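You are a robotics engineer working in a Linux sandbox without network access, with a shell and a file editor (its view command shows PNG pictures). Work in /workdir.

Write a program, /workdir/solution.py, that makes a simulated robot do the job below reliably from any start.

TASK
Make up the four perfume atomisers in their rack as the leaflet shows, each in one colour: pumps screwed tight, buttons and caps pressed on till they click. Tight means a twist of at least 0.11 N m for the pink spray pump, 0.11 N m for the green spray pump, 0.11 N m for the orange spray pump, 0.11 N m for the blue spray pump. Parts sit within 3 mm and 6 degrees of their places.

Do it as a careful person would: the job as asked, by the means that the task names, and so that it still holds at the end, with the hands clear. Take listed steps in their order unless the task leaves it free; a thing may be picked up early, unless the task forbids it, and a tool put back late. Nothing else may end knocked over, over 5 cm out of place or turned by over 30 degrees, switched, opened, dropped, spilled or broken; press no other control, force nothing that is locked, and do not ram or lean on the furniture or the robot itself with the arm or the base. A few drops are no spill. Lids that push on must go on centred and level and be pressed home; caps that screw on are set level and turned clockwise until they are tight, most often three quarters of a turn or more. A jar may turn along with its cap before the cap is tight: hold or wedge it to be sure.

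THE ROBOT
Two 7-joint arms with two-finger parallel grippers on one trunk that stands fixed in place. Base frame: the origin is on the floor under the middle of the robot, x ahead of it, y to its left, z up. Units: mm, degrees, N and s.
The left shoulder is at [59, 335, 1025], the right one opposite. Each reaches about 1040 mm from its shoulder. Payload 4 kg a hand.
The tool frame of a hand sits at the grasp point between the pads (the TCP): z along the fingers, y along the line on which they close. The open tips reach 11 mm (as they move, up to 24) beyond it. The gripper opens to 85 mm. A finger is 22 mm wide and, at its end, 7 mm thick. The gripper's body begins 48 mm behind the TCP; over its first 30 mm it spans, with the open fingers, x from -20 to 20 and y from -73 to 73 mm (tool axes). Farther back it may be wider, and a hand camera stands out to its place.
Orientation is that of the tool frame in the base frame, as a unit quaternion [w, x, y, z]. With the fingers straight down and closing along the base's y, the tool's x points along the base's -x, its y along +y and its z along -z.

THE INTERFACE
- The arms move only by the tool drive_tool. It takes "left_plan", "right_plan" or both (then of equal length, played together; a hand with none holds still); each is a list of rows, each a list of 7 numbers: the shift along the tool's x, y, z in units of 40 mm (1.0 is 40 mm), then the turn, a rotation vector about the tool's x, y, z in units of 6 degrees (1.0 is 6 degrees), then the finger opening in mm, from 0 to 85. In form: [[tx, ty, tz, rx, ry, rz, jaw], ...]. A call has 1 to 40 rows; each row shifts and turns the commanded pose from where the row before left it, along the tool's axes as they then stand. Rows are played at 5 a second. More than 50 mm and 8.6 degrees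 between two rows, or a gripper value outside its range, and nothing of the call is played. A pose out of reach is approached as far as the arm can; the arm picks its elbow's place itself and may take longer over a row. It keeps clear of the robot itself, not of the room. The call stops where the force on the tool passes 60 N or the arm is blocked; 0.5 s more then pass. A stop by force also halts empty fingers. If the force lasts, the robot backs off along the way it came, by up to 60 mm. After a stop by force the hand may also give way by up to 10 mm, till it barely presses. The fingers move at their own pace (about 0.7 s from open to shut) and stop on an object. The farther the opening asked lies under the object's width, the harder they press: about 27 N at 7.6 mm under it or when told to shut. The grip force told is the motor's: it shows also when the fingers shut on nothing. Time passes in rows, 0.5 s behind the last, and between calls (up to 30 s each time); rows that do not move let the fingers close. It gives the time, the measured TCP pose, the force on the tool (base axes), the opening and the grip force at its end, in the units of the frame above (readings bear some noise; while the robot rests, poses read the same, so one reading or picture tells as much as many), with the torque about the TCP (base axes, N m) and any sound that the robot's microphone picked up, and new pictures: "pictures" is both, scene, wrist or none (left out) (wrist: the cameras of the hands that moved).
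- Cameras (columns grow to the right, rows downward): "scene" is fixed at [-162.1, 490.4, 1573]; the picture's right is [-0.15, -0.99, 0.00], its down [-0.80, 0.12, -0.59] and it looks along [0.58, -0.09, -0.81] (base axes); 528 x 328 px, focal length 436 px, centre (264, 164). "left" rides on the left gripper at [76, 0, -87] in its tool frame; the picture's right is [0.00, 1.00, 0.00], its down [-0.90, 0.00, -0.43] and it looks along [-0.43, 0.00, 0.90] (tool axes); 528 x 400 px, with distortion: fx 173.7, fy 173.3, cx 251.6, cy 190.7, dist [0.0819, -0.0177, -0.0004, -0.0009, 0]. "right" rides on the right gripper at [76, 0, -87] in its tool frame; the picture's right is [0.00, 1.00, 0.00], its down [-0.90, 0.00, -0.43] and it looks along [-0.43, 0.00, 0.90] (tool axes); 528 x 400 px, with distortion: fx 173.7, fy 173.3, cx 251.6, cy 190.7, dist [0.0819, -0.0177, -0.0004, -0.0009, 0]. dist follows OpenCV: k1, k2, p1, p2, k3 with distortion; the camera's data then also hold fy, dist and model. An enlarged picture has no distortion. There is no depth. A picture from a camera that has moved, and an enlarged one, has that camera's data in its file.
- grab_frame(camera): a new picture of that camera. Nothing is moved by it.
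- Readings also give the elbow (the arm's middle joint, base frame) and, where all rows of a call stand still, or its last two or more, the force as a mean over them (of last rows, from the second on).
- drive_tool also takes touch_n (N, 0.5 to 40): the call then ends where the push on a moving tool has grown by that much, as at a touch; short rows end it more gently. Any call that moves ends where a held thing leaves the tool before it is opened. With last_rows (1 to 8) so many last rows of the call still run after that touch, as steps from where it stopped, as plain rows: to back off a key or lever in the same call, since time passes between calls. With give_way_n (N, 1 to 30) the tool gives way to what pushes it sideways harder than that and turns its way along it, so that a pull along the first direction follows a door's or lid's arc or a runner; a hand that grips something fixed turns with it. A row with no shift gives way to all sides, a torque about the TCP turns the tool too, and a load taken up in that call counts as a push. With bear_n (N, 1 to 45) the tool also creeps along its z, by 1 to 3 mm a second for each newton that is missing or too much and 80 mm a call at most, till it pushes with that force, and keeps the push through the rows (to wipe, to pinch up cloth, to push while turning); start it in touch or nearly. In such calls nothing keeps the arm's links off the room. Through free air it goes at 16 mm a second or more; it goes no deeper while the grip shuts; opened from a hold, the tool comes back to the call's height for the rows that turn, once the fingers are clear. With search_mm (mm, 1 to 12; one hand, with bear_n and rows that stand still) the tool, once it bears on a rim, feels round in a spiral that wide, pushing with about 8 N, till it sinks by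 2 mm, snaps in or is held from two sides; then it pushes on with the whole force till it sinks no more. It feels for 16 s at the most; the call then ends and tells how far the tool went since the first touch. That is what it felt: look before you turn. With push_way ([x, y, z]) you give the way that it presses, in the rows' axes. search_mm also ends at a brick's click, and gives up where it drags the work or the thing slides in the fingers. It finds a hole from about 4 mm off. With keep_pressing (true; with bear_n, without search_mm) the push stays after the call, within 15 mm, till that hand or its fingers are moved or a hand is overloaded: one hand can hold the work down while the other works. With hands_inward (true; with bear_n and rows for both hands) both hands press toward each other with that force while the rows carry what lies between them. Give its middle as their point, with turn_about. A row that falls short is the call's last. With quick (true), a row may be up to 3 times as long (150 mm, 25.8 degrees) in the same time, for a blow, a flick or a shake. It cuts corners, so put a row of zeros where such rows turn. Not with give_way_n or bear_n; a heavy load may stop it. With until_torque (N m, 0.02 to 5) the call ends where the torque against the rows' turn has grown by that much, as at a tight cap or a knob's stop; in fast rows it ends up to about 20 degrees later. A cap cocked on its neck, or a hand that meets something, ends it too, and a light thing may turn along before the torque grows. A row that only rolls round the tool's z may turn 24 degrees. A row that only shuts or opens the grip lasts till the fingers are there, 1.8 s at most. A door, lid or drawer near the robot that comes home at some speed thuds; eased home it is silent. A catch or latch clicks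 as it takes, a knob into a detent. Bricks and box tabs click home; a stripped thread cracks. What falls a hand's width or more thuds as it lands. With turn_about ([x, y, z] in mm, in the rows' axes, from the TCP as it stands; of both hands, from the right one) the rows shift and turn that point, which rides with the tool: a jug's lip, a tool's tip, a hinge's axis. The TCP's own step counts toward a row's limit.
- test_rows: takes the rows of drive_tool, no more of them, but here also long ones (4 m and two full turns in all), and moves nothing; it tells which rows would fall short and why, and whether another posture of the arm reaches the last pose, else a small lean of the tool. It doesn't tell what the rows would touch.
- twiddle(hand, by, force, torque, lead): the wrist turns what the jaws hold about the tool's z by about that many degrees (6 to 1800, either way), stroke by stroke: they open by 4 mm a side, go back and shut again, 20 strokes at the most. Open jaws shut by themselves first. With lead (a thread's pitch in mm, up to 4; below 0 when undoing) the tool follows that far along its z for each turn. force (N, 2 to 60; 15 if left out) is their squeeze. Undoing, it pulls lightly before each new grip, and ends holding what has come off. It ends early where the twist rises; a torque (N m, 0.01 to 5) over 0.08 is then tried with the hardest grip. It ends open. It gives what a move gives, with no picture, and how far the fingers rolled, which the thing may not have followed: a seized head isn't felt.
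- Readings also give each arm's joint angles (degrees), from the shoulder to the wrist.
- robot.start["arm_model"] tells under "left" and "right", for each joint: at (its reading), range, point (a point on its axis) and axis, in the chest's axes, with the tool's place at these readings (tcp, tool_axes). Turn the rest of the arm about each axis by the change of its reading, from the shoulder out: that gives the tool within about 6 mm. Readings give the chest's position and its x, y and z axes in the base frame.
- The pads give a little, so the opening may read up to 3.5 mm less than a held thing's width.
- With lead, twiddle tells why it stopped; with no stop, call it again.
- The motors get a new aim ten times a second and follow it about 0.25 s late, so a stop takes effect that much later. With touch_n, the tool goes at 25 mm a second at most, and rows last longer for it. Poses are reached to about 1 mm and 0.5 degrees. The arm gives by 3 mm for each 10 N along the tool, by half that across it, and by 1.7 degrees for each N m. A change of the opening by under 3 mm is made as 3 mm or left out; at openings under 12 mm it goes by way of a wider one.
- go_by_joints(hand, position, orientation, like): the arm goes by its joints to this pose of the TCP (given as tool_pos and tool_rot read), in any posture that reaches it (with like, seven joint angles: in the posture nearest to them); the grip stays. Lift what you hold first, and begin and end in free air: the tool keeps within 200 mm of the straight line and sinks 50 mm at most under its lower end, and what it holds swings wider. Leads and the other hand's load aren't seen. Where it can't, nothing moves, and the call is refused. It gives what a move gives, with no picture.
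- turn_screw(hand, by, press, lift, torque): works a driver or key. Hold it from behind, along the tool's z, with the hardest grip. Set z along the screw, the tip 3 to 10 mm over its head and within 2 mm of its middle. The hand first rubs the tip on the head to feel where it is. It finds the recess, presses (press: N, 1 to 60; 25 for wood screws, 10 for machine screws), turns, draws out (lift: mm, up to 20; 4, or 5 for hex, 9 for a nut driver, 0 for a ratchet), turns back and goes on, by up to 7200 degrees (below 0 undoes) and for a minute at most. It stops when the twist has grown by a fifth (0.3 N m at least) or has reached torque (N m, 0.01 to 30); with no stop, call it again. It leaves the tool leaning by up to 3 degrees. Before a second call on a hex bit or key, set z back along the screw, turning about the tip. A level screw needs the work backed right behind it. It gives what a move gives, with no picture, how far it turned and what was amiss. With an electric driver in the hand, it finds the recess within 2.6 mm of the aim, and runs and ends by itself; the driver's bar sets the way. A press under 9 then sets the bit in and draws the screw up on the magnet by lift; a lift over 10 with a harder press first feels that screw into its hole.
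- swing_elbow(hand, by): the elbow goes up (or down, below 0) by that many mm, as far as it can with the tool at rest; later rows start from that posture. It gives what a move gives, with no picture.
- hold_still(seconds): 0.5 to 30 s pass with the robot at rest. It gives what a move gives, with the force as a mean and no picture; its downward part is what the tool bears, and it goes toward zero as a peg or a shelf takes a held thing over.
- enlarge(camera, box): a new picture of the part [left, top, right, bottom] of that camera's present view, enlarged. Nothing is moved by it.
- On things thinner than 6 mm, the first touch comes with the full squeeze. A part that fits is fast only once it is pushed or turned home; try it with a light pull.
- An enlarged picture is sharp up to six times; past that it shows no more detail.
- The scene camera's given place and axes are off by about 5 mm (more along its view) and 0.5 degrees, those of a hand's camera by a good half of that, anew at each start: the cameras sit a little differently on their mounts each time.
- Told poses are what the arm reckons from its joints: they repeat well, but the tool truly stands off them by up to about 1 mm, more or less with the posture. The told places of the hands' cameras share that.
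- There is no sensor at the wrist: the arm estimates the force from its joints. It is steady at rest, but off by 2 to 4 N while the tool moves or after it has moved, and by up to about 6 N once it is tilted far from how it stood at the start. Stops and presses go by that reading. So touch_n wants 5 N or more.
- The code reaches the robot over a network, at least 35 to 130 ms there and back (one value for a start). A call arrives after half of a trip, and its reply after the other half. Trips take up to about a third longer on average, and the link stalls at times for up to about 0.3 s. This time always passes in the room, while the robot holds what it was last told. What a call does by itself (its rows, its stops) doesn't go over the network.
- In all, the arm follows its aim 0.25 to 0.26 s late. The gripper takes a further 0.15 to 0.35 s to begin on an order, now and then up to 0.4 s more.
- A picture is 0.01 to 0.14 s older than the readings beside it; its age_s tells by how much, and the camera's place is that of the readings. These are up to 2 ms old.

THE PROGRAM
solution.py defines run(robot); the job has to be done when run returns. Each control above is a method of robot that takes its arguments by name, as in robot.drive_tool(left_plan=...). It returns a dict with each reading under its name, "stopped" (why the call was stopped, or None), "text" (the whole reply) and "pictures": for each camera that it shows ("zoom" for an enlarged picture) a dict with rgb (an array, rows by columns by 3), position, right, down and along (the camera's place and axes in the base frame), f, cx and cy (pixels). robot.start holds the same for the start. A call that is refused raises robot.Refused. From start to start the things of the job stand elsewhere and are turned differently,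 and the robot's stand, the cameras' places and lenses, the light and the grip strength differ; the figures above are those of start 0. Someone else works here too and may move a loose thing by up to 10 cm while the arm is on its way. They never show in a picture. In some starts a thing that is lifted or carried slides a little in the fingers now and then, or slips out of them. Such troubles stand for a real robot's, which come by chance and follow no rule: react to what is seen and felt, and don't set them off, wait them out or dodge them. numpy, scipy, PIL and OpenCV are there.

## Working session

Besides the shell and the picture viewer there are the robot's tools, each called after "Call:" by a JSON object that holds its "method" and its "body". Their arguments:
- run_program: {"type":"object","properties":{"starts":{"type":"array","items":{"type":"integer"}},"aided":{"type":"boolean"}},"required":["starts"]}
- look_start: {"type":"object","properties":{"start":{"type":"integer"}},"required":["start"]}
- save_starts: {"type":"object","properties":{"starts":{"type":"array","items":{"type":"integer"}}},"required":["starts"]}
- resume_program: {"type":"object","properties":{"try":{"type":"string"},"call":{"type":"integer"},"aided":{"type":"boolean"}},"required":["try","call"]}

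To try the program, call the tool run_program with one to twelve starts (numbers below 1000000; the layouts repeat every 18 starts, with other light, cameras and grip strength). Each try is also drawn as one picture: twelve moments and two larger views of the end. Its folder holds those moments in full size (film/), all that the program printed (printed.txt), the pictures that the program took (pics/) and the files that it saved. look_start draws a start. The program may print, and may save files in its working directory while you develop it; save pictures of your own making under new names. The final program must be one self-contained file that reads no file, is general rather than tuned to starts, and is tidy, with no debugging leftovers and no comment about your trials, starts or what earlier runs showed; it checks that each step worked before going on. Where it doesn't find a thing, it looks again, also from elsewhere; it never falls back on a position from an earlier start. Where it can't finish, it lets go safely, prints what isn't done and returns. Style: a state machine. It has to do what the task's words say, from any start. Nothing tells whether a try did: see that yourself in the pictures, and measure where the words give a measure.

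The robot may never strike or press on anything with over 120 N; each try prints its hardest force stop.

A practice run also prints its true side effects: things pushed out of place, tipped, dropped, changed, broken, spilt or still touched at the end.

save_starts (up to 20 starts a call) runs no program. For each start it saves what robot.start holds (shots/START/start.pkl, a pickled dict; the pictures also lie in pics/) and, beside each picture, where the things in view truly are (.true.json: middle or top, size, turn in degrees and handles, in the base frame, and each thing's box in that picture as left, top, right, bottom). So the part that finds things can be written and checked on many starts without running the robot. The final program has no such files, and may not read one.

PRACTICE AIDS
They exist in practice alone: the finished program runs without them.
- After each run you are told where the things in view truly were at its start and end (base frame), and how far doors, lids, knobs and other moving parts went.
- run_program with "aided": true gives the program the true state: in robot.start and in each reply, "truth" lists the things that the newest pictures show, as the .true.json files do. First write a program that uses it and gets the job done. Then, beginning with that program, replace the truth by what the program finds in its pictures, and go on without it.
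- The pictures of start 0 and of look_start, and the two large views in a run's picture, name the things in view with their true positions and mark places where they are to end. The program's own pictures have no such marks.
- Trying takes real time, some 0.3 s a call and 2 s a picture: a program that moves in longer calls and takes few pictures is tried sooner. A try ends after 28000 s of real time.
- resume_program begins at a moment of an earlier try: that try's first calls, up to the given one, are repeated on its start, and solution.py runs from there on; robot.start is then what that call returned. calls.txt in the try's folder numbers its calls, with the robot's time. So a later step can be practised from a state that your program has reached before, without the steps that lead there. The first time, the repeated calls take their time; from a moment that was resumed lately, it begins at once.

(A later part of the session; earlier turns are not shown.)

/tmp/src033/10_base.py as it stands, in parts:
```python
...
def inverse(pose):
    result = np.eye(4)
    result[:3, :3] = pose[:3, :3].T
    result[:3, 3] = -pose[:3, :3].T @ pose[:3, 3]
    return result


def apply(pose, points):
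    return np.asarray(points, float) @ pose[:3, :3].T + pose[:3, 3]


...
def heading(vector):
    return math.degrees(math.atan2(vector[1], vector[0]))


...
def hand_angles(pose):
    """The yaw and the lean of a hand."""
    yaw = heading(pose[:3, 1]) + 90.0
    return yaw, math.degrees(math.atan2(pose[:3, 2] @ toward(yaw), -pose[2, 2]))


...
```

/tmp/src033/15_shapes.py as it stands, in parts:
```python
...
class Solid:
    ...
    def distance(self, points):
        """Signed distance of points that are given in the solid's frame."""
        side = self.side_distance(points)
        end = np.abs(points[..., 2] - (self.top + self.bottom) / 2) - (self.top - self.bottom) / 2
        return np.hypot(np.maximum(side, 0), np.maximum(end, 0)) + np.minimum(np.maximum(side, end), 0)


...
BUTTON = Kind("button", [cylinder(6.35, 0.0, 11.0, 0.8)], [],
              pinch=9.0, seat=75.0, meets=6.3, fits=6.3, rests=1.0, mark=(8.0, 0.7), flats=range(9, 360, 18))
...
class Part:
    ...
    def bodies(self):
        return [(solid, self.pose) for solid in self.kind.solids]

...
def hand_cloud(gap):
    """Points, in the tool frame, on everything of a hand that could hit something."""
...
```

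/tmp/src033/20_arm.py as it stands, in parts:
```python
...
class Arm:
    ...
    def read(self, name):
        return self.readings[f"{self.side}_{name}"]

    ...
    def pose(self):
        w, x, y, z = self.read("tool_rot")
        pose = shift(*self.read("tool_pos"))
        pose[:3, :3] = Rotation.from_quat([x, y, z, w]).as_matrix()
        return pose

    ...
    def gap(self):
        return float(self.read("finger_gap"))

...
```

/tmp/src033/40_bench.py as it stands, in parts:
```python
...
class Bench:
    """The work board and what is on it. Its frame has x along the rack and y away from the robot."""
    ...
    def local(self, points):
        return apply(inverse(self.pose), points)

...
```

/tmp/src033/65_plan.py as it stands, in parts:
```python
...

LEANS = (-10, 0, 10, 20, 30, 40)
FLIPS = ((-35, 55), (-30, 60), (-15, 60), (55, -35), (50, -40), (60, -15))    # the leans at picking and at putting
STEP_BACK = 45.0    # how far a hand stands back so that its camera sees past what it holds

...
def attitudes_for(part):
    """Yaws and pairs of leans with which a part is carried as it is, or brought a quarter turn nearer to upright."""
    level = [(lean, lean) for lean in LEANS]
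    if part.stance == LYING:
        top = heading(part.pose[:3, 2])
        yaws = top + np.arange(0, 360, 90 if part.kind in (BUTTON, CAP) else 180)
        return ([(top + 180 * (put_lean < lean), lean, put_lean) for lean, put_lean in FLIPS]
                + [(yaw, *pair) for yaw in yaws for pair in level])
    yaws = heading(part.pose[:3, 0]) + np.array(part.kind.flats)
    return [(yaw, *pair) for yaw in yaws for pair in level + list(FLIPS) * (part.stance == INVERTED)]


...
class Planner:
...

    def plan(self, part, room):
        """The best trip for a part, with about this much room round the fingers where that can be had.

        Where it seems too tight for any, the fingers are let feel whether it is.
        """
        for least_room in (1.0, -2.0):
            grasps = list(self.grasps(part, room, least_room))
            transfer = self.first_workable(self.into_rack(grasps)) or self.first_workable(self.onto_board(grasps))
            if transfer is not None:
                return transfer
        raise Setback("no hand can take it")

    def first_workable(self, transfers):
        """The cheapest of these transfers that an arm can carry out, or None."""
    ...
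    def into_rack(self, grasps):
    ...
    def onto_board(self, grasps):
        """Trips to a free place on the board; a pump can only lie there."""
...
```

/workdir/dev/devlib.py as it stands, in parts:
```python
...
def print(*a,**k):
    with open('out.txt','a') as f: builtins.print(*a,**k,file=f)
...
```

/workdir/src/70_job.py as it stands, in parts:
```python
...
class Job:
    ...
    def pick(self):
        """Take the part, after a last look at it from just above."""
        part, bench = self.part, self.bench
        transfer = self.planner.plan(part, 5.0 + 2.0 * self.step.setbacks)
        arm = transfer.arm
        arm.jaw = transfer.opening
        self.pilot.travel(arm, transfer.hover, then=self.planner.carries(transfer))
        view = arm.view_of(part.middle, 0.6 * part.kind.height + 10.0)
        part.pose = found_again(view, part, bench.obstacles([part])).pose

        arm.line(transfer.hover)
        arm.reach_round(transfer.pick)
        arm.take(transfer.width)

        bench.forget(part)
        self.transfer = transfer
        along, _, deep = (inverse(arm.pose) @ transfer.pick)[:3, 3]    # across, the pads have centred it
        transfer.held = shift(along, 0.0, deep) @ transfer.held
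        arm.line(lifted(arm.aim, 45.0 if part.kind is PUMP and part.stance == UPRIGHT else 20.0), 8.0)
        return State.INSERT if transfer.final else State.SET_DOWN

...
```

```bash
cd /workdir; cat dev/mockall.sh dev/build.sh; cat dev/mock.py; cat dev/full.py; ls /tmp | grep -i -E 'src|noz' 
```

```text
cd /workdir; (python3 dev/mock.py 0 1 2 3 4 5 6 7 8 > /tmp/m1.txt 2>&1 &  python3 dev/mock.py 9 10 11 12 13 14 15 16 17 > /tmp/m2.txt 2>&1; wait); cat /tmp/m1.txt /tmp/m2.txt | grep -v "^  " | uniq -c | grep -v "All four" | sed 's/array([^)]*)//'
#!/bin/bash
cd /workdir; if [ -n "$1" ]; then cat src/*.py dev/devlib.py "$@" > solution.py; else cat src/*.py > solution.py; fi; python3 -m py_compile solution.py
exec(open('/workdir/dev/off.py').read())
import time,traceback,copy
from collections import Counter
VERB=int(os.environ.get('V',0))
def world(s):
    T={}
    for c in ['scene','left','right']:
        for t in json.load(open(f'/workdir/shots/{s}/pics/000_{c}.true.json'))['things']: T[t['name']]=t
    B=true_board(T); W=[]
    extra={(11,'green',BUTTON):(781,-73),(11,'pink',BUTTON):(785,-117)}
    for k in KINDS:
        for c in COLOURS:
            n=[n for n in T if n.startswith(c) and n.endswith(k.name)]
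            if not n:
                xy=extra.get((s,c,k),tuple(apply(B,[-240,-20,0])[:2])); W.append(Part(c,k,resting(k,0,[*xy,758],30),detail=5)); continue
            t=T[n[0]]; z=t['foot_top_z'][0]+(40 if k is PUMP else 0)
            W.append(Part(c,k,resting(k,t['tilt'],[*t['centre'][:2],round(z)],t['yaw']),detail=5))
    return B,W
class Ref(Exception): pass
class Robot:
    Refused=Ref
    def __init__(s,n):
        s.start=pickle.load(open(f'/workdir/shots/{n}/start.pkl','rb')); s.B,s.W=world(n); s.t=0; s.st=Counter()
        s.ch={a:Chain(s.start['arm_model'][a],np.array(s.start['chest position'])) for a in('left','right')}
        s.q={a:np.array(s.start[a+'_joint angles']) for a in s.ch}; s.gap={a:85. for a in s.ch}
        s.P={}
        for a in s.ch:
            w,x,y,z=s.start[a+'_tool_rot']; P=shift(*s.start[a+'_tool_pos']); P[:3,:3]=Rotation.from_quat([x,y,z,w]).as_matrix(); s.P[a]=P
        s.held=None; s.minm=99; s.minc=99; s.turn=0
    def reply(s,stopped=None,text=''):
        r=dict(stopped=stopped,text=text,pictures={'zoom':None})
        for a in s.ch:
            x,y,z,w=Rotation.from_matrix(s.P[a][:3,:3]).as_quat()
            r.update({a+'_tool_pos':s.P[a][:3,3].copy(),a+'_tool_rot':[w,x,y,z],a+'_joint angles':s.q[a].copy(),a+'_finger_gap':s.gap[a]})
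        return r
    def drive_tool(s,left_plan=None,right_plan=None,**o):
        a='left' if left_plan else 'right'; rows=left_plan or right_plan; s.t+=.7+.2*len(rows)
        if 'until_torque' in o:
            s.turn+=1
            return s.reply('torque')
        for r in rows:
            m=np.array(r[:6])*ROW_UNITS
            if np.linalg.norm(m[:3])>50 or np.linalg.norm(m[3:])>8.6: raise Ref(f'row {m}')
            s.P[a]=s.P[a]@twist(m); s.q[a],mg=s.ch[a].follow(s.q[a],[s.P[a]])
            if mg<s.minm: s.minm=mg; s.whereM=(STATE[0],a,s.q[a].round())
            if s.held and s.held[0]==a: s.held[1].pose=s.P[a]@s.held[2]
            c=apply(s.P[a],[0,0,PINCH]); near=[p for p in s.W if p.kind.coloured[0].distance(apply(inverse(p.pose),c))<8]
            if r[6]<s.gap[a] and near and r[6]<2*near[0].kind.radius and not s.held:
                p=min(near,key=lambda p:(-KINDS.index(p.kind))); s.gap[a]=width_of(p,hand_angles(s.P[a])[0]); s.held=(a,p,inverse(s.P[a])@p.pose)
            elif not(s.held and s.held[0]==a) or r[6]>s.gap[a]:
                if s.held and s.held[0]==a:
                    p=s.held[1]; s.held=None
                    if p.stance==0: p.pose=shift(*p.pose[:3,3])@turn('z',heading(p.pose[:3,0]))
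                s.gap[a]=r[6]
            bodies=[b for p in s.W if not(s.held and p is s.held[1]) for b in p.bodies]+[(x,s.B) for x in(RACK,LEAFLET,*BATTENS)]
            cl=clearance(apply(s.P[a],hand_cloud(round(s.gap[a]))),bodies)
            if s.held and s.held[0]==a:
                h=s.held[1]; cl=min(cl,clearance(apply(h.pose,h.kind.cloud[::2]),[b for p in s.W if p.colour!=h.colour for b in p.bodies]))
            if cl<s.minc: s.minc=cl; s.whereC=(STATE[0],a)
        return s.reply(text='heard: snap' if 'bear_n' in o else '')
    def hold_still(s,seconds): s.t+=seconds; return s.reply()
    def enlarge(s,**k): s.t+=.2; s.st['pic']+=1; return s.reply()
    def go_by_joints(s,hand,position,orientation,like):
        w,x,y,z=orientation; P=shift(*position); P[:3,:3]=Rotation.from_quat([x,y,z,w]).as_matrix()
        s.P[hand]=P; s.q[hand]=s.ch[hand].follow(like,[P,P])[0]; s.t+=8; s.st['swing'+('H' if s.held else '')]+=1
        if s.held: s.held[1].pose=P@s.held[2]
        return s.reply()
class View:
    def __init__(s,p,arm=None):
        if arm: s.tool=arm.pose; s.eye=(arm.pose@CAMERA)[:3,3]
View.sees=lambda s,p,*a: np.ones(1,bool); View.project=lambda s,p: p
R=None; STATE=['']
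def truep(part): return next(p for p in R.W if p.colour==part.colour and p.kind is part.kind)
def camera_offset(v): return np.zeros(3)
def guess_racks(v): return [(6,R.B)]
def slide_onto_edges(v,s,pose,*a): return pose
def fit(v,s,pose,*a,**k): return pose,1
def dot_colours(v,p): return list(COLOURS)
def colour_share(v,p): return 1
def contour(*a): return np.zeros((40,3)),None
def points_backward(v,p): return False
def settle(*a): return 1
def locate_stack(v,parts,b): return np.eye(4),1
def seen_in_hand(v,k,h): return h,False
def take_in(v,b):
    for p in R.W:
        if not any(f.colour==p.colour and f.kind is p.kind for f in b.fitted+b.loose):
            q=replace(p)
            if p.stance==0 and p.kind.mark: q.pose=p.pose@turn('z',90*(hash(p.colour)%4))
            b.loose.append(q)
def find_mark(v,p,turns):
    d=wrap(heading(truep(p).pose[:3,0])-heading(p.pose[:3,0]))
    return d if turns and min(abs(wrap(d-t)) for t in turns)<5 else None
def wrapstate(n):
    f=getattr(Job,n)
    def g(self):
        STATE[0]=f'{n} {self.step.colour} {self.step.kind.name}'; t=R.t; c=time.time()
        try: return f(self)
        finally:
            R.st[n]+=1; TT[n]+=R.t-t
            x=self.transfer
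            if n=='pick' and x and x.part.kind is BUTTON and x.final: BT.append((x.arm.side[0],round(heading(-x.held[:3,1])),round(hand_angles(x.put)[1]),round(x.cost)))
            if VERB>1 or VERB and n=='pick' and self.transfer:
                x=self.transfer
                print('  ',STATE[0],round(R.t-t),f'cpu{time.time()-c:.1f}',x and n=='pick' and (x.arm.side,x.final,np.round(hand_angles(x.pick)),np.round(hand_angles(x.put)),x.opening,round(x.cost),self.bench.local(x.goal[:3,3]).round()))
    setattr(Job,n,g)
for st in State: wrapstate(st.name.lower())
if __name__=='__main__':
  for n in map(int,sys.argv[1:]):
    R=Robot(n); TT=Counter(); BT=[]; c=time.time()
    if os.environ.get('MESS'):
        rng=np.random.default_rng(n+int(os.environ['MESS'])*100); b=Bench(R.B)
        for p in [R.W[i] for i in rng.permutation(16)[:6]]:
            for _ in range(200):
                pt=b.under(p.middle+rng.uniform(30,100)*toward(rng.uniform(0,360)))
                st=90 if p.kind is PUMP else rng.choice([0,0,90] if p.kind is VIAL else [0,90,180])
                pose=resting(p.kind,st,pt,rng.uniform(0,360)); cl=apply(pose,p.kind.cloud)
                if all(b.ground(x) is BOARD for x in cl[::9]) and clearance(cl,[x for o in R.W if o is not p for x in o.bodies]+[(x,R.B) for x in(RACK,STAND,*BATTENS)])>12: p.pose=pose; break
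    try: run(R)
    except Exception: traceback.print_exc()
    print(n,'t',round(R.t),'cpu',round(time.time()-c),'margin',round(R.minm,1),R.whereM,'clear',round(R.minc,1),R.whereC,{k:v for k,v in R.st.items() if k in('swing','swingH','set_down','pic','recover','survey')})
    print('BT',BT)
    if VERB: print({k:round(v) for k,v in TT.items()})

TN={'vial':'perfume vial','pump':'spray pump','button':'spray button','cap':'atomiser cap'}
KNOWN={}; T0=time.time()
_c2=Arm.call
def _c3(self,control,**a):
    r=_c2(self,control,**a)
    for t in r.get('truth') or []: KNOWN[t['name']]=t
    return r
Arm.call=_c3
def tr(colour,kind):
    t=KNOWN.get(f'{colour} {TN[kind.name]}')
    return None if t is None else (t['centre'],t['yaw'],t['tilt'])
def desc(p):
    if p is None: return 'None'
    return f"{p} mid{p.middle} st{p.stance} yaw{heading(p.pose[:3,0]):.0f} top{heading(p.pose[:3,2]):.0f} sc{p.score:.2f} d{p.detail:.1f} faced={p.faced} TRUE {tr(p.colour,p.kind)}"
def wrap_state(name):
    f=getattr(Job,name)
    def g(self):
        if name!='choose':
            tag(f"{name}_{self.step.colour}_{self.step.kind.name}")
            print(f"== {name} {self.step.colour} {self.step.kind.name} t={self.arms[0].readings.get('t')} wall={time.time()-T0:.0f}")
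        r=f(self)
        if name in('seek','face','check'): print('   ->',desc(self.part))
        if name=='survey':
            for p in self.bench.loose: print('     ',desc(p))
        if name=='measure_rack':
            print('   board',self.bench.pose[:3,3],heading(self.bench.pose[:3,0]),self.bench.colours)
        if name=='check':
            dump()
            if DEV.get('until') and DEV['until'](self): raise KeyboardInterrupt
        return r
    setattr(Job,name,g)
for s in State: wrap_state(s.name.lower())
import inspect
def spy(name,fmt,owner=None,only=None):
    f=globals()[name] if owner is None else getattr(owner,name)
    def g(*a,**k):
        t0=time.process_time(); r=f(*a,**k)
        caller=inspect.stack(0)[1].function
        if only is None or only(caller): print(f"    [{name}<{caller}]",fmt(r,*a,**k),f"cpu{time.process_time()-t0:.1f}" if time.process_time()-t0>0.5 else '')
        return r
    if owner is None: globals()[name]=g
    else: setattr(owner,name,g)
def dpose(a,b):
    return f"d{a[:3,3]-b[:3,3]} r{rotation_vector(a@inverse(b))}"
spy('fit',lambda r,v,s,p,*a,**k:f"sup {r[1]:.2f} {dpose(r[0],p)}",only=lambda c:c not in('settle','locate','<genexpr>'))
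spy('settle',lambda r,v,p,*a,**k:f"sup {r:.2f} {desc(p)}",only=lambda c:c!='explain')
spy('slide_onto_edges',lambda r,v,s,p,*a,**k:dpose(r,p),only=lambda c:c!='locate')
spy('colour_share',lambda r,*a:f"{r:.2f}",only=lambda c:c!='take_in')
spy('camera_offset',lambda r,v:f"{r}")
spy('take_in',lambda r,*a:'')
spy('find_mark',lambda r,v,p,t:f"{r} of {t if len(t)<5 else len(t)} str {np.array([label_strength(v,p.colour,p.pose@turn('z',a)) for a in t]) if p.kind is VIAL else max([nozzle_strength(v,p.colour,p.pose@turn('z',a)) for a in t],default=0)}")
spy('fit_nozzle',lambda r,v,p,a:f'{a:.1f} -> {r}')
spy('locate_stack',lambda r,v,ps,b:f"sup {r[1]:.2f} n{len(ps)} top{ps[-1].pose[2,3]:.1f} {dpose(r[0]@ps[0].pose,ps[0].pose)}")
spy('fault_seen',lambda r,*a:f"{r}",Job)
spy('feed',lambda r,j,*a:f"{r} TRUE {[tr(j.step.colour,k) for k in KINDS[:KINDS.index(j.step.kind)+1]][-2:]}",Job)
spy('seen_in_hand',lambda r,v,k,h:f"change {(r[0]-h)[:3,3]} rot{rotation_vector(r[0]@inverse(h))} mid{apply(v.tool@r[0],[0,0,k.height/2])} slid={r[1]}")
spy('plan',lambda t,*a:f"{t.arm.side} pick{np.round(hand_angles(t.pick))} put{np.round(hand_angles(t.put))} final={t.final} open{t.opening} cost{t.cost:.0f} goal{t.goal[:3,3]} held{t.held[:3,3]}",Planner)
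spy('wrench',lambda t,*a:f"{t[0].side} {np.round(hand_angles(t[1]))} stroke {t[2]}",Planner)
spy('sight_pocket',lambda r,j,*a:f"d{r[:3,3]}",Job)
spy('see_hold',lambda r,j:f"held{j.transfer.held[:3,3]} TRUE {tr(j.step.colour,j.step.kind)}",Job)
def run(robot):
    for t in robot.start.get('truth') or []: KNOWN[t['name']]=t
    try: Job(robot).run()
    except KeyboardInterrupt: pass
    except Exception: print(traceback.format_exc()); builtins.print(traceback.format_exc())
    dump()
    builtins.print(''.join(l for l in open('out.txt') if re.match(r'[a-zA-Z]',l)))
import re
_rec=Job.recover
def _guard(self):
    DEV['rec']=DEV.get('rec',0)+1
    if DEV['rec']>12 or self.arms[0].readings.get('t',0)>2300: raise KeyboardInterrupt
    return _rec(self)
Job.recover=_guard
noz.pkl
src015
src016
src021
src022
src028
src032
src033
```

```bash
cd /workdir; cat src/60_pilot.py; sed -n 95,251p src/20_arm.py; grep -n "def hand_pose" -A22 src/10_base.py
```

```text
# ---------------------------------------------------------------- moving through free air

PARK_HEIGHT = 1000.0
NO_LOAD = np.zeros((0, 3))


class Pilot:
    """Takes one hand at a time through free air, clear of the bench and of the joints' limits."""

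    def __init__(self, arms, bench):
        self.arms, self.bench = arms, bench
        self.out = list(arms)    # the arms that are not parked

    def other(self, arm):
        return next(other for other in self.arms if other is not arm)

    def parked(self, arm, yaw=None):
        """The pose at which a hand is out of the other one's way and has room to turn."""
        direction = 0.6 * heading(self.bench.pose[:3, 1]) + math.copysign(14.0, arm.chain.shoulder[1])
        point = (arm.chain.shoulder + 430.0 * toward(direction)) * [1, 1, 0] + PARK_HEIGHT * UP
        return hand_pose(point, direction if yaw is None else yaw, 5.0)

    def slack(self, arm, *poses):
        """How far these poses lie within an arm's reach and off the other, parked hand."""
        spot = self.parked(self.other(arm))[:3, 3]
        return min(min(arm.chain.slack(pose), apart(arm.chain.wrist(pose), spot) - 220.0) for pose in poses)

    def arm_for(self, point):
        """The arm that is better placed for a point; the one at work has a head start."""
        return min(self.arms, key=lambda arm: max(apart(arm.chain.shoulder, point), 680.0) - 40.0 * (arm in self.out))

    def routes(self, start, end, shape, but=()):
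        """Ways up, across and down between two poses, for a shape in the tool frame; the shorter turn comes first."""
        obstacles = self.bench.obstacles(but)
        vials_about = sum(part.kind is VIAL for part in self.bench.fitted) < len(POCKETS)
        floor = self.bench.height(BOARD) + (VIAL.height if vials_about else CAP.height) + 10.0
        spin = wrap(hand_angles(end)[0] - hand_angles(start)[0])
        for way in [spin] + [spin - math.copysign(360.0, spin)] * int(abs(spin) > 30.0):
            for z in np.arange(min(start[2, 3], end[2, 3]), PARK_HEIGHT + 80.0, 12.0):
                first, last = (at_height(pose, max(z, pose[2, 3])) for pose in (start, end))
                across = [first] + between(first, last, 32.0, way)
                points = np.vstack([apply(pose, shape) for pose in across])
                if points[:, 2].min() > floor and clearance(points, obstacles) > 14.0:
                    yield between(start, first, 20.0) + across + [last] + between(last, end, 20.0)
                    break

    def approaches(self, arm, goal, shape):
        """Ways to a pose: straight on, or else by a new posture at the parking place (given first, or None)."""
        for route in self.routes(arm.aim, goal, shape):
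            yield None, route
        turned = self.parked(arm, hand_angles(goal)[0])
        for route in itertools.islice(self.routes(turned, goal, shape), 1):
            for joints in arm.chain.postures(turned):
                yield joints, route

    def travel(self, arm, goal, load=NO_LOAD, then=((),)):
        """Take a hand to a pose, in a posture from which one of the lists of poses in `then` can follow."""
        if self.other(arm) in self.out:
            self.park(self.other(arm))
        self.out = [arm]
        self.fly(arm, goal, load, then)

    def best_way(self, arm, goal, shape, then):
        """The margin to the joints' limits, the new posture if any, and the route of a good way to a pose."""
        best = 0.0, None, None
        for (joints, route), sequel in ((way, sequel) for way in self.approaches(arm, goal, shape) for sequel in then):
            margin = arm.chain.follow(arm.joints if joints is None else joints, route + list(sequel))[1]
            if margin > best[0] + 1.0:
                best = margin, joints, route
            if margin > 9.0:
                break
        return best

    def fly(self, arm, goal, load=NO_LOAD, then=((),)):
        shape = np.vstack([moving_hand(arm.gap, arm.jaw), load])
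        _, joints, route = self.best_way(arm, goal, shape, then)
        if route is None:
            raise Setback(f"the {arm.side} arm has no way to {goal[:3, 3].round()}")
        if joints is not None:
            self.withdraw(arm, shape)
            arm.swing(self.parked(arm, hand_angles(goal)[0]), joints)
        arm.move(route)

    def withdraw(self, arm, shape):
        """Take a hand to its parking place, turned whichever way is easiest."""
        ends = [self.parked(arm, hand_angles(arm.aim)[0] + angle) for angle in (0, 60, -60, 120, -120)]
        routes = [route for end in ends for route in self.routes(arm.aim, end, shape)]
        if not routes:
            raise Setback(f"the {arm.side} arm has no way back")
        easiest = max(routes, key=lambda route: min(arm.chain.follow(arm.joints, route)[1], 9.0) - 0.1 * len(route))
        stopped = arm.play(easiest)
        if stopped:
            raise Setback(f"the {arm.side} arm was stopped: {stopped}")

    def park(self, arm):
        self.fly(arm, self.parked(arm))
        self.out = [other for other in self.out if other is not arm]

    def vantage(self, arm, points, offset):
        """A hand pose whose camera sees points from this offset, or from somewhat farther; None if there is none."""
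        middle = np.mean(points, axis=0)
        radial, now = heading(middle - arm.chain.shoulder), hand_angles(arm.aim)[0]
        attitudes = sorted(itertools.product(radial + np.arange(-120, 121, 20), (-15, 0, 10, 20, 30, 42)),
                           key=lambda pair: abs(pair[0] - radial) + 0.8 * abs(wrap(pair[0] - now)) + abs(pair[1] - 18))
        obstacles, shape = self.bench.obstacles(), hand_cloud(OPEN)
        for extra, (yaw, lean) in itertools.product((0, 25, 50, 90), attitudes):
            pose = hand_pose([0, 0, 0], yaw, lean)
            pose = shift(*(middle + offset + extra * unit(offset) - (pose @ CAMERA)[:3, 3])) @ pose
            if (self.slack(arm, pose) > 20.0 and all(map(in_sight, apply(inverse(pose), points)))
                    and clearance(apply(pose, shape), obstacles) > 16.0):
                return pose
        return None

    def look_from(self, points, offset):
        """Bring a camera to about this offset from some points; returns its arm, or None if neither gets there."""
        first = self.arm_for(np.mean(points, axis=0))
        for arm in (first, self.other(first)):
            pose = self.vantage(arm, points, np.asarray(offset, float))
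            if pose is not None:
                arm.jaw = OPEN
                self.travel(arm, pose)
                return arm
        return None

    def over_plain_board(self, arm):
        """Hand poses at which the camera sees the finger tips against the front of the board, the handiest first."""
        yaw = heading(self.bench.pose[:3, 1])
        poses = [hand_pose(apply(self.bench.pose, [x, -60, 125]), yaw, 22.0) for x in range(-240, 241, 60)]
        return sorted((pose for pose in poses if self.slack(arm, pose) > 20.0),
                      key=lambda pose: apart(pose[:3, 3], arm.chain.shoulder))


def in_sight(point):
    """Whether a point in the tool frame shows in the hand's picture, well off the open fingers."""
    x, y, depth = apply(inverse(CAMERA), point)
    line = CAMERA[:3, 3] + np.arange(60.0, 170.0, 8.0)[:, None] * unit(point - CAMERA[:3, 3])
    return (abs(x) < 0.95 * depth and -0.8 * depth < y < 0.35 * depth
            and np.linalg.norm(line[:, None] - hand_cloud(OPEN), axis=2).min() > 20.0)



class Arm:
    """One arm with its gripper and camera; keeps track of the pose that it was last told."""

    def __init__(self, robot, side, readings):
        self.robot, self.side, self.readings = robot, side, readings
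        self.chain = Chain(robot.start["arm_model"][side], np.array(robot.start["chest position"], float))
        self.aim = self.pose
        self.jaw = min(OPEN, self.gap)
        self.camera_errors = []
        self.sounds = ""

    def read(self, name):
        return self.readings[f"{self.side}_{name}"]

    @property
    def pose(self):
        w, x, y, z = self.read("tool_rot")
        pose = shift(*self.read("tool_pos"))
        pose[:3, :3] = Rotation.from_quat([x, y, z, w]).as_matrix()
        return pose

    @property
    def joints(self):
        return np.array(self.read("joint angles"), float)

    @property
    def gap(self):
        return float(self.read("finger_gap"))

    @property
    def is_loaded(self):
        """Whether something keeps the fingers from closing."""
        return self.gap > self.jaw + 4.0

    @property
    def clicked(self):
        return "snap" in self.sounds

    @property
    def camera_error(self):
        return np.median(self.camera_errors, axis=0) if self.camera_errors else np.zeros(3)

    def call(self, control, **arguments):
        try:
            reply = getattr(self.robot, control)(**arguments)
        except self.robot.Refused as refusal:
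            raise Setback(f"{control} was refused: {refusal}") from refusal
        self.readings.update(reply)
        self.sounds += "".join(line for line in reply["text"].splitlines() if line.startswith("heard"))
        return reply

    def play(self, poses, **options):
        """Play one row for each pose. Returns why the arm stopped, or None."""
        for first in range(0, len(poses), 40):
            rows = []
            for pose in poses[first:first + 40]:
                step = inverse(self.aim) @ pose
                move = np.r_[step[:3, 3].round(1), rotation_vector(step).round(2)]    # the controller's resolution
                rows.append([*(move / ROW_UNITS).tolist(), float(self.jaw)])
                self.aim = self.aim @ twist(move)
            stopped = self.call("drive_tool", **{f"{self.side}_plan": rows}, **options)["stopped"]
            if stopped:
                self.aim = self.pose
                return stopped
        return None

    def move(self, poses):
        """Play poses through free air, and check that the hand arrived."""
        stopped = self.play(poses)
        if stopped:
            raise Setback(f"the {self.side} arm was stopped: {stopped}")
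        if self.is_off(2.5, 1.0):
            self.rest()
        if self.is_off(2.5, 1.0):
            self.aim = self.pose
            if self.play(between(self.aim, poses[-1])) or self.is_off(3.0, 1.5):
                self.aim = self.pose
                raise Setback(f"the {self.side} arm fell short")

    def line(self, pose, step=30.0):
        self.move(between(self.aim, pose, step))

    def lower(self, pose, step, touch):
        """Go down to a pose until something is touched; returns by how much the hand stayed above it."""
        self.play(between(self.aim, pose, step), touch_n=touch)
        return self.pose[2, 3] - pose[2, 3]

    def press(self, force, **options):
        """Press straight down with a force."""
        self.play([self.aim] * 8, bear_n=force, push_way=(-UP @ self.aim[:3, :3]).tolist(), **options)
        self.aim = self.pose

    def press_till_click(self):
        """Press harder and harder, unless something gives way without a click."""
        lowest = self.pose[2, 3] - 4.0
        for force in (14.0, 22.0, 30.0):
            self.press(force)
            if self.clicked or self.pose[2, 3] < lowest:
                break
        return self.clicked

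    def is_off(self, length, angle):
        error = inverse(self.aim) @ self.pose
        return np.linalg.norm(error[:3, 3]) > length or np.linalg.norm(rotation_vector(error)) > angle

    def swing(self, pose, joints):
        """Go by the joints to a pose, in a chosen posture."""
        x, y, z, w = Rotation.from_matrix(pose[:3, :3]).as_quat().tolist()
        reply = self.call("go_by_joints", hand=self.side, position=pose[:3, 3].tolist(),
                          orientation=[w, x, y, z], like=np.asarray(joints).tolist())
        self.aim = pose
        if reply["stopped"] or self.is_off(2.0, 1.0):
            self.aim = self.pose
        if reply["stopped"]:
            raise Setback(f"the {self.side} arm was stopped: {reply['stopped']}")

    def grip(self, opening):
        self.jaw = opening
        self.play([self.aim])

    def holds(self, width):
        return self.jaw < self.gap and -4.0 < self.gap - width < 2.5

    def reach_round(self, pose):
        """Lower the open fingers round a part."""
        if self.lower(pose, 4.0, 9.0) > 4.5:
            raise Setback("the fingers met something")

    def take(self, width, opening=0.0):
        """Close the fingers, and check that they hold something this wide."""
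        self.grip(opening)
        if not self.holds(width):
            raise Setback(f"the fingers closed to {self.gap:.0f} mm")

    def rest(self, seconds=0.5):
        self.call("hold_still", seconds=seconds)

    def view(self, box):
        """An enlarged picture of a part of the hand camera's view."""
        picture = self.call("enlarge", camera=self.side, box=[int(round(v)) for v in box])["pictures"]["zoom"]
        return View(picture, self)

    def view_of(self, point, radius):
        """An enlarged picture that shows everything within `radius` of a point."""
        lens = self.robot.start["pictures"][self.side]
        x, y, depth = apply(inverse(self.pose @ CAMERA), point)
        square = (x * x + y * y) / depth ** 2
        scale = lens["f"] * (1 + lens["dist"][0] * square + lens["dist"][1] * square ** 2) / depth
        rows, columns = lens["rgb"].shape[:2]
        height = np.clip(scale * radius * math.sqrt(1 + square), rows / 12, rows / 2)
        width = height * columns / rows
        u = np.clip(lens["cx"] + scale * x, width, columns - width)
        v = np.clip(lens["cy"] + scale * y, height, rows - height)
        return self.view([u - width, v - height, u + width, v + height])


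104:def hand_pose(point, yaw, lean):
105-    """Fingers down, camera toward `yaw`; `lean` swings the fingers toward `yaw` and the camera up."""
106-    return shift(*point) @ turn("z", yaw) @ turn("x", 180) @ turn("y", lean)
107-
108-
109-def hand_angles(pose):
110-    """The yaw and the lean of a hand."""
111-    yaw = heading(pose[:3, 1]) + 90.0
112-    return yaw, math.degrees(math.atan2(pose[:3, 2] @ toward(yaw), -pose[2, 2]))
113-
114-
115-def between(start, end, step=30.0, spin=0.0):
116-    """Evenly spaced poses from after `start` up to `end`, which turn by `spin` about the vertical on the way."""
117-    offset = end[:3, 3] - start[:3, 3]
118-    tilt = rotation_vector(inverse(start) @ turn("z", -spin) @ end)
119-    count = max(1, math.ceil(max(np.linalg.norm(offset) / step, math.hypot(spin, *tilt) / 7.5) - 1e-6))
120-    return [shift(*offset * share) @ turned_about(start[:3, 3], spin * share, start) @ twist([0, 0, 0, *tilt * share])
121-            for share in np.arange(1, count + 1) / count]
122-
123-
```

```bash
cd /workdir; cp -r src /tmp/src034a; python3 - <<'E'
s=open('src/65_plan.py').read()
s=s.replace("""LEANS = (-10, 0, 10, 20, 30, 40)
""","""LEANS = (-10, 0, 10, 20, 30, 40)
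BUTTON_LEANS = (-30, -20, *LEANS)    # a hand whose camera is on the robot's side reaches farthest with these
""")
s=s.replace('''    @property
    def outcome(self):''','''    @property
    def shows_front(self):
        """Whether the hand's camera sees the front of the held part."""
        return -self.held[0, 1] > 0.5

    @property
    def outcome(self):''')
s=s.replace("""    yaws = heading(part.pose[:3, 0]) + np.array(part.kind.flats)
""","""    if part.kind is BUTTON and part.faced:
        level = [(lean, lean) for lean in BUTTON_LEANS]
    yaws = heading(part.pose[:3, 0]) + np.array(part.kind.flats)
""")
s=s.replace('''    def plan(self, part, room):
        """The best trip for a part, with about this much room round the fingers where that can be had.

        Where it seems too tight for any, the fingers are let feel whether it is.
        """
        for least_room in (1.0, -2.0):
            grasps = list(self.grasps(part, room, least_room))
            transfer = self.first_workable(self.into_rack(grasps)) or self.first_workable(self.onto_board(grasps))
''','''    def plan(self, part, room, watched):
        """The best trip for a part, with about this much room round the fingers where that can be had.

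        Where it seems too tight for any, the fingers are let feel whether it is. A part that is to be watched is
        rather turned on the board first than taken into the rack with its front out of the camera's sight.
        """
        for least_room in (1.0, -2.0):
            grasps = list(self.grasps(part, room, least_room))
            direct = list(self.into_rack(grasps))
            transfer = (self.first_workable(transfer for transfer in direct if transfer.shows_front or not watched)
                        or self.first_workable(self.onto_board(grasps)) or self.first_workable(direct))
''')
open('src/65_plan.py','w').write(s)
s=open('src/70_job.py').read()
s=s.replace("""        transfer = self.planner.plan(part, 5.0 + 2.0 * self.step.setbacks)
""","""        watched = part.kind is BUTTON and self.step.looks <= 4
        transfer = self.planner.plan(part, 5.0 + 2.0 * self.step.setbacks, watched)
""")
open('src/70_job.py','w').write(s)
E
time bash dev/mockall.sh
```

```text
      1 0 t 1220 cpu 24 margin 9.6 ('face orange button', 'left', ) clear 2.7 ('screw blue pump', 'left') {'pic': 134, 'survey': 1, 'swing': 5, 'set_down': 2}
      1 BT [('l', 45, 0, 13), ('l', -27, 10, 48), ('l', 45, 10, 6), ('l', 45, 10, 8)]
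      1 1 t 1222 cpu 18 margin 16.1 ('insert green button', 'left', ) clear 2.2 ('screw pink pump', 'right') {'pic': 133, 'swing': 2, 'survey': 1, 'set_down': 1, 'swingH': 1}
      1 BT [('l', -49, -30, 31), ('l', -49, -30, 33), ('l', -10, -30, 40), ('r', -45, -10, 19)]
      1 2 t 1215 cpu 15 margin 10.3 ('insert green button', 'left', ) clear 2.7 ('insert orange vial', 'left') {'pic': 133, 'swing': 2, 'survey': 1, 'set_down': 1, 'swingH': 1}
      1 BT [('r', -10, -30, 23), ('l', -10, -30, 43), ('r', -10, -20, 29), ('r', -47, -20, 19)]
      1 3 t 1230 cpu 23 margin 9.5 ('face pink button', 'left', ) clear 2.7 ('screw green pump', 'left') {'pic': 139, 'survey': 1, 'set_down': 4, 'swing': 3}
      1 BT [('l', -45, 10, 8), ('l', 45, 10, 9), ('l', 9, 10, 12), ('l', 27, 10, 5)]
      1 4 t 1296 cpu 22 margin 12.3 ('pick orange button', 'left', ) clear 2.3 ('screw orange pump', 'right') {'pic': 140, 'survey': 1, 'set_down': 2, 'swing': 3, 'swingH': 2}
      1 BT [('l', 47, -20, 23), ('l', 10, -20, 21), ('l', 30, -30, 24), ('r', 49, -30, 35)]
      1 5 t 1257 cpu 23 margin 11.6 ('insert orange vial', 'left', ) clear 2.2 ('screw green pump', 'right') {'pic': 145, 'survey': 1, 'swingH': 1, 'set_down': 3}
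      1 BT [('l', 10, -20, 22), ('l', 30, -30, 24), ('r', -30, -30, 24), ('r', -28, -20, 24)]
      1 6 t 1133 cpu 25 margin 10.1 ('seek pink vial', 'right', ) clear 2.7 ('screw blue pump', 'right') {'pic': 130, 'survey': 1, 'set_down': 1, 'swing': 1}
      1 BT [('r', -45, 10, 11), ('r', -45, 10, 8), ('r', -28, 20, 7), ('r', -27, 10, 6)]
      1 7 t 1205 cpu 23 margin 10.2 ('insert orange button', 'left', ) clear 2.3 ('screw blue pump', 'right') {'pic': 131, 'survey': 1, 'swing': 1, 'swingH': 1, 'set_down': 1}
      1 BT [('l', 27, -10, 15), ('l', 47, -20, 19), ('l', -10, -20, 44), ('l', 30, -30, 24)]
      1 8 t 1364 cpu 29 margin 9.1 ('set_down green cap', 'right', ) clear 2.0 ('insert blue vial', 'left') {'pic': 149, 'survey': 1, 'set_down': 5, 'swing': 4, 'swingH': 1}
      1 BT [('l', -49, -30, 29), ('r', -30, -30, 29), ('r', 47, -20, 29), ('r', -47, -20, 23)]
      1 9 t 1172 cpu 18 margin 12.1 ('pick pink vial', 'left', ) clear 2.7 ('screw pink pump', 'left') {'pic': 131, 'survey': 1, 'swing': 2, 'set_down': 2}
      1 BT [('l', 27, 10, 9), ('l', 27, 10, 9), ('l', 45, 10, 7), ('l', 45, 10, 10)]
      1 10 t 1101 cpu 25 margin 9.6 ('pick blue button', 'right', ) clear -0.5 ('pick orange button', 'right') {'pic': 122, 'survey': 1}
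      1 BT [('r', -9, 10, 10), ('r', -27, 10, 6), ('r', 9, 10, 20), ('r', 45, 10, 13)]
      1 11 t 1292 cpu 23 margin 10.1 ('pick pink button', 'right', ) clear 2.7 ('screw pink pump', 'left') {'pic': 141, 'survey': 1, 'set_down': 3, 'swing': 3, 'swingH': 1}
      1 BT [('l', 10, -20, 26), ('r', -30, -30, 25), ('l', -30, -30, 37), ('l', -49, -30, 56)]
      1 12 t 1192 cpu 16 margin 19.2 ('face pink vial', 'right', ) clear 2.3 ('screw pink pump', 'right') {'pic': 134, 'survey': 1, 'set_down': 2, 'swing': 1}
      1 BT [('r', -30, -30, 25), ('r', -28, -20, 20), ('r', -10, -30, 30), ('r', -30, -30, 29)]
      1 13 t 1314 cpu 29 margin 14.0 ('face blue button', 'left', ) clear 2.2 ('screw blue pump', 'right') {'pic': 141, 'survey': 1, 'set_down': 2, 'swing': 3, 'swingH': 2}
      1 BT [('l', 27, -10, 18), ('l', -28, -20, 43), ('l', -49, -30, 29), ('l', -47, -20, 29)]
      1 14 t 1250 cpu 25 margin 15.7 ('face green button', 'left', ) clear 0.5 ('pick blue button', 'right') {'pic': 145, 'survey': 1, 'set_down': 3, 'swingH': 1}
      1 BT [('r', -30, -30, 24), ('r', -28, -20, 25), ('r', 47, -20, 23), ('r', 45, -10, 28)]
      1 15 t 1235 cpu 19 margin 14.0 ('insert green button', 'left', ) clear 2.3 ('screw green pump', 'right') {'pic': 142, 'survey': 1, 'set_down': 3, 'swing': 1}
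      1 BT [('l', 28, -20, 21), ('l', 10, -20, 20), ('l', 10, -30, 24), ('l', -10, -30, 31)]
      1 16 t 1216 cpu 23 margin 14.4 ('face orange button', 'right', ) clear 2.2 ('screw pink pump', 'right') {'pic': 138, 'survey': 1, 'set_down': 2, 'swingH': 1}
      1 BT [('l', -49, -30, 35), ('r', -28, -20, 25), ('r', 45, -10, 31), ('r', -27, -10, 22)]
      1 17 t 1173 cpu 23 margin 9.0 ('set_down blue vial', 'right', ) clear 2.7 ('screw pink pump', 'right') {'pic': 130, 'survey': 1, 'set_down': 2, 'swing': 1, 'swingH': 1}
      1 BT [('r', -9, 10, 8), ('r', -45, 10, 8), ('r', 47, 20, 20), ('r', -45, 10, 5)]
real	3m22.589s
user	6m39.654s
sys	0m0.810s
```

```bash
cd /workdir; (V=1 python3 dev/mock.py 10 14 | grep -E "button|clear" | cut -c1-200 | sed 's/array(\[[^)]*\]), *dtype=[a-z0-9]*)//; s/array//g') & (mkdir -p /tmp/oldmock; sed "s#exec(open('/workdir/dev/off.py').read())#exec(open('/workdir/dev/off.py').read().replace('/workdir/src/','/tmp/src033/'))#" dev/mock.py > /tmp/oldmock/mock.py; V=1 python3 /tmp/oldmock/mock.py 10 14 | grep -E "button|clear" | cut -c1-200 | sed 's/array//g' > /tmp/oldmock/o.txt); wait; echo OLD; cat /tmp/oldmock/o.txt
```

```text
   pick pink button 11 cpu0.7 ('right', True, ([221.,  10.]), ([126.,  10.]), 29, 10, ([-96.,  38.,  85.]))
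   pick green button 9 cpu3.0 ('right', True, ([-45.,  10.]), ([108.,  10.]), 29, 6, ([-32.,  38.,  85.]))
   pick orange button 8 cpu2.9 ('right', True, ([-52.,  10.]), ([144.,  10.]), 29, 20, ([32., 38., 85.]))
   pick blue button 12 cpu1.5 ('right', True, ([246.,  10.]), ([180.,  10.]), 29, 13, ([96., 38., 85.]))
10 t 1103 cpu 30 margin 11.4 ('pick blue button', 'right', ([-51.,  24., -32., 140.,  33.,   6.,   1.])) clear 2.7 ('screw green pump', 'right') {'pic': 123, 'survey': 1}
   pick pink button 8 cpu3.3 ('right', False, ([11., 10.]), ([-63.,  10.]), 29, 16, ([  43., -108.,    0.]))
   pick pink button 10 cpu0.4 ('right', True, ([153., -30.]), ([153., -30.]), 29, 24, ([-96.,  38.,  85.]))
   pick green button 8 cpu1.1 ('left', False, ([98., 10.]), ([-63.,  10.]), 29, 28, ([  43., -108.,    0.]))
   pick green button 16 cpu0.5 ('right', True, ([153., -20.]), ([153., -20.]), 29, 25, ([-32.,  38.,  85.]))
   pick orange button 10 cpu0.6 ('right', True, ([-74., -20.]), ([225., -20.]), 29, 23, ([32., 38., 85.]))
   pick blue button 9 cpu0.6 ('right', True, ([ 85., -10.]), ([225., -10.]), 29, 28, ([96., 38., 85.]))
14 t 1250 cpu 23 margin 15.7 ('face green button', 'left', ([ 10.,  35.,   6., 135.,   9., -21., -10.])) clear 0.5 ('pick blue button', 'right') {'pic': 145, 'survey': 1, 'set_down': 3, 'swingH':
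OLD
   pick pink button 8 cpu0.5 ('right', True, ([77., 10.]), ([-18.,  10.]), 29, 4, ([-96.,  38.,  85.]))
   pick green button 9 cpu2.4 ('right', True, ([-45.,  10.]), ([108.,  10.]), 29, 6, ([-32.,  38.,  85.]))
   pick orange button 12 cpu2.6 ('right', True, ([128.,  10.]), ([-36.,  10.]), 29, 9, ([32., 38., 85.]))
   pick blue button 8 cpu0.9 ('right', True, ([-6., 10.]), ([-72.,  10.]), 29, 3, ([96., 38., 85.]))
10 t 1091 cpu 27 margin 11.8 ('seek pink vial', 'right', ([ -3., -13.,  15., 139.,  16.,  35., -29.])) clear 2.7 ('screw green pump', 'right') {'pic': 123, 'survey': 1}
   pick pink button 14 cpu2.4 ('left', True, ([11., 20.]), ([-63.,  20.]), 29, 20, ([-96.,  38.,  85.]))
   pick green button 8 cpu0.8 ('left', True, ([98., 20.]), ([-63.,  20.]), 29, 46, ([-32.,  38.,  85.]))
   pick orange button 8 cpu0.4 ('right', True, ([34., 10.]), ([-27.,  10.]), 29, 3, ([32., 38., 85.]))
   pick blue button 9 cpu0.4 ('right', True, ([-59.,  10.]), ([81., 10.]), 29, 6, ([96., 38., 85.]))
14 t 1161 cpu 17 margin 20.9 ('face pink button', 'right', ([ 21.,  33.,   8., 130.,  26., -15., -23.])) clear 2.2 ('screw pink pump', 'right') {'pic': 129, 'survey': 1, 'set_down': 1}
```

```bash
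cd /workdir; python3 - <<'E'
s=open('dev/mock.py').read()
s=s.replace("if cl<s.minc: s.minc=cl; s.whereC=(STATE[0],a)","""if cl<s.minc: s.minc=cl; s.whereC=(STATE[0],a)
            if cl<1.9 and os.environ.get('C'):
                H=hand_cloud(round(s.gap[a])); D=np.array([b[0].distance(apply(inverse(b[1])@s.P[a],H)) for b in bodies]); i,j=np.unravel_index(D.argmin(),D.shape)
                print('CLOSE',STATE[0],round(cl,1),H[j].round(),bodies[i][0],Bench(s.B).local(s.P[a][:3,3]).round(),np.round(hand_angles(s.P[a])),s.gap[a])""")
open('dev/mock.py','w').write(s)
E
(C=1 PYTHONHASHSEED=1 python3 dev/mock.py 14 10 | cut -c1-260 | head -12) & (C=1 PYTHONHASHSEED=2 python3 dev/mock.py 10 | cut -c1-260| head -8 > /tmp/o2.txt); wait; cat /tmp/o2.txt
```

```text
CLOSE pick blue button 0.5 [-17.  14. -15.] Solid(half_x=6.35, half_y=6.35, corner=6.35, bottom=0.0, top=11.0, bevel=0.8, x=0.0, y=0.0) [-125.   31.   88.] [78. 20.] 29.0
All four atomisers are made up.
14 t 1250 cpu 23 margin 15.7 ('face green button', 'left', array([ 10.,  35.,   6., 135.,   9., -21., -10.])) clear 0.5 ('pick blue button', 'right') {'pic': 145, 'survey': 1, 'set_down': 3, 'swingH': 1}
BT [('r', -30, -30, 24), ('r', -28, -20, 25), ('r', 47, -20, 23), ('r', 45, -10, 28)]
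All four atomisers are made up.
10 t 1106 cpu 31 margin 11.8 ('seek pink vial', 'right', array([ -3., -13.,  15., 139.,  16.,  35., -29.])) clear 2.7 ('screw green pump', 'right') {'pic': 124, 'survey': 1}
BT [('r', -9, 10, 10), ('r', -27, 10, 6), ('r', 9, 10, 20), ('r', 45, 10, 13)]
All four atomisers are made up.
10 t 1111 cpu 31 margin 11.8 ('seek pink vial', 'right', array([ -3., -13.,  15., 139.,  16.,  35., -29.])) clear 2.7 ('screw green pump', 'right') {'pic': 126, 'survey': 1}
BT [('r', -9, 10, 10), ('r', -27, 10, 6), ('r', 9, 10, 20), ('r', 45, 10, 13)]
```

```bash
cd /workdir; sed -i 's/H\[j\].round(),bodies\[i\]\[0\],/H[j].round(),bodies[i][0].half_x,Bench(s.B).local(bodies[i][1][:3,3]).round(),[f.function for f in inspect.stack()[1:7]],/; s/^import time,traceback,copy/import time,traceback,copy,inspect/' dev/mock.py; C=1 PYTHONHASHSEED=1 python3 dev/mock.py 14 | cut -c1-260 | head -3
```

```text
CLOSE pick blue button 0.5 [-17.  14. -15.] 6.35 [-96.  38.  85.] ['call', 'play', 'move', 'fly', 'travel', 'pick'] [-125.   31.   88.] [78. 20.] 29.0
All four atomisers are made up.
14 t 1250 cpu 23 margin 15.7 ('face green button', 'left', array([ 10.,  35.,   6., 135.,   9., -21., -10.])) clear 0.5 ('pick blue button', 'right') {'pic': 145, 'survey': 1, 'set_down': 3, 'swingH': 1}
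```

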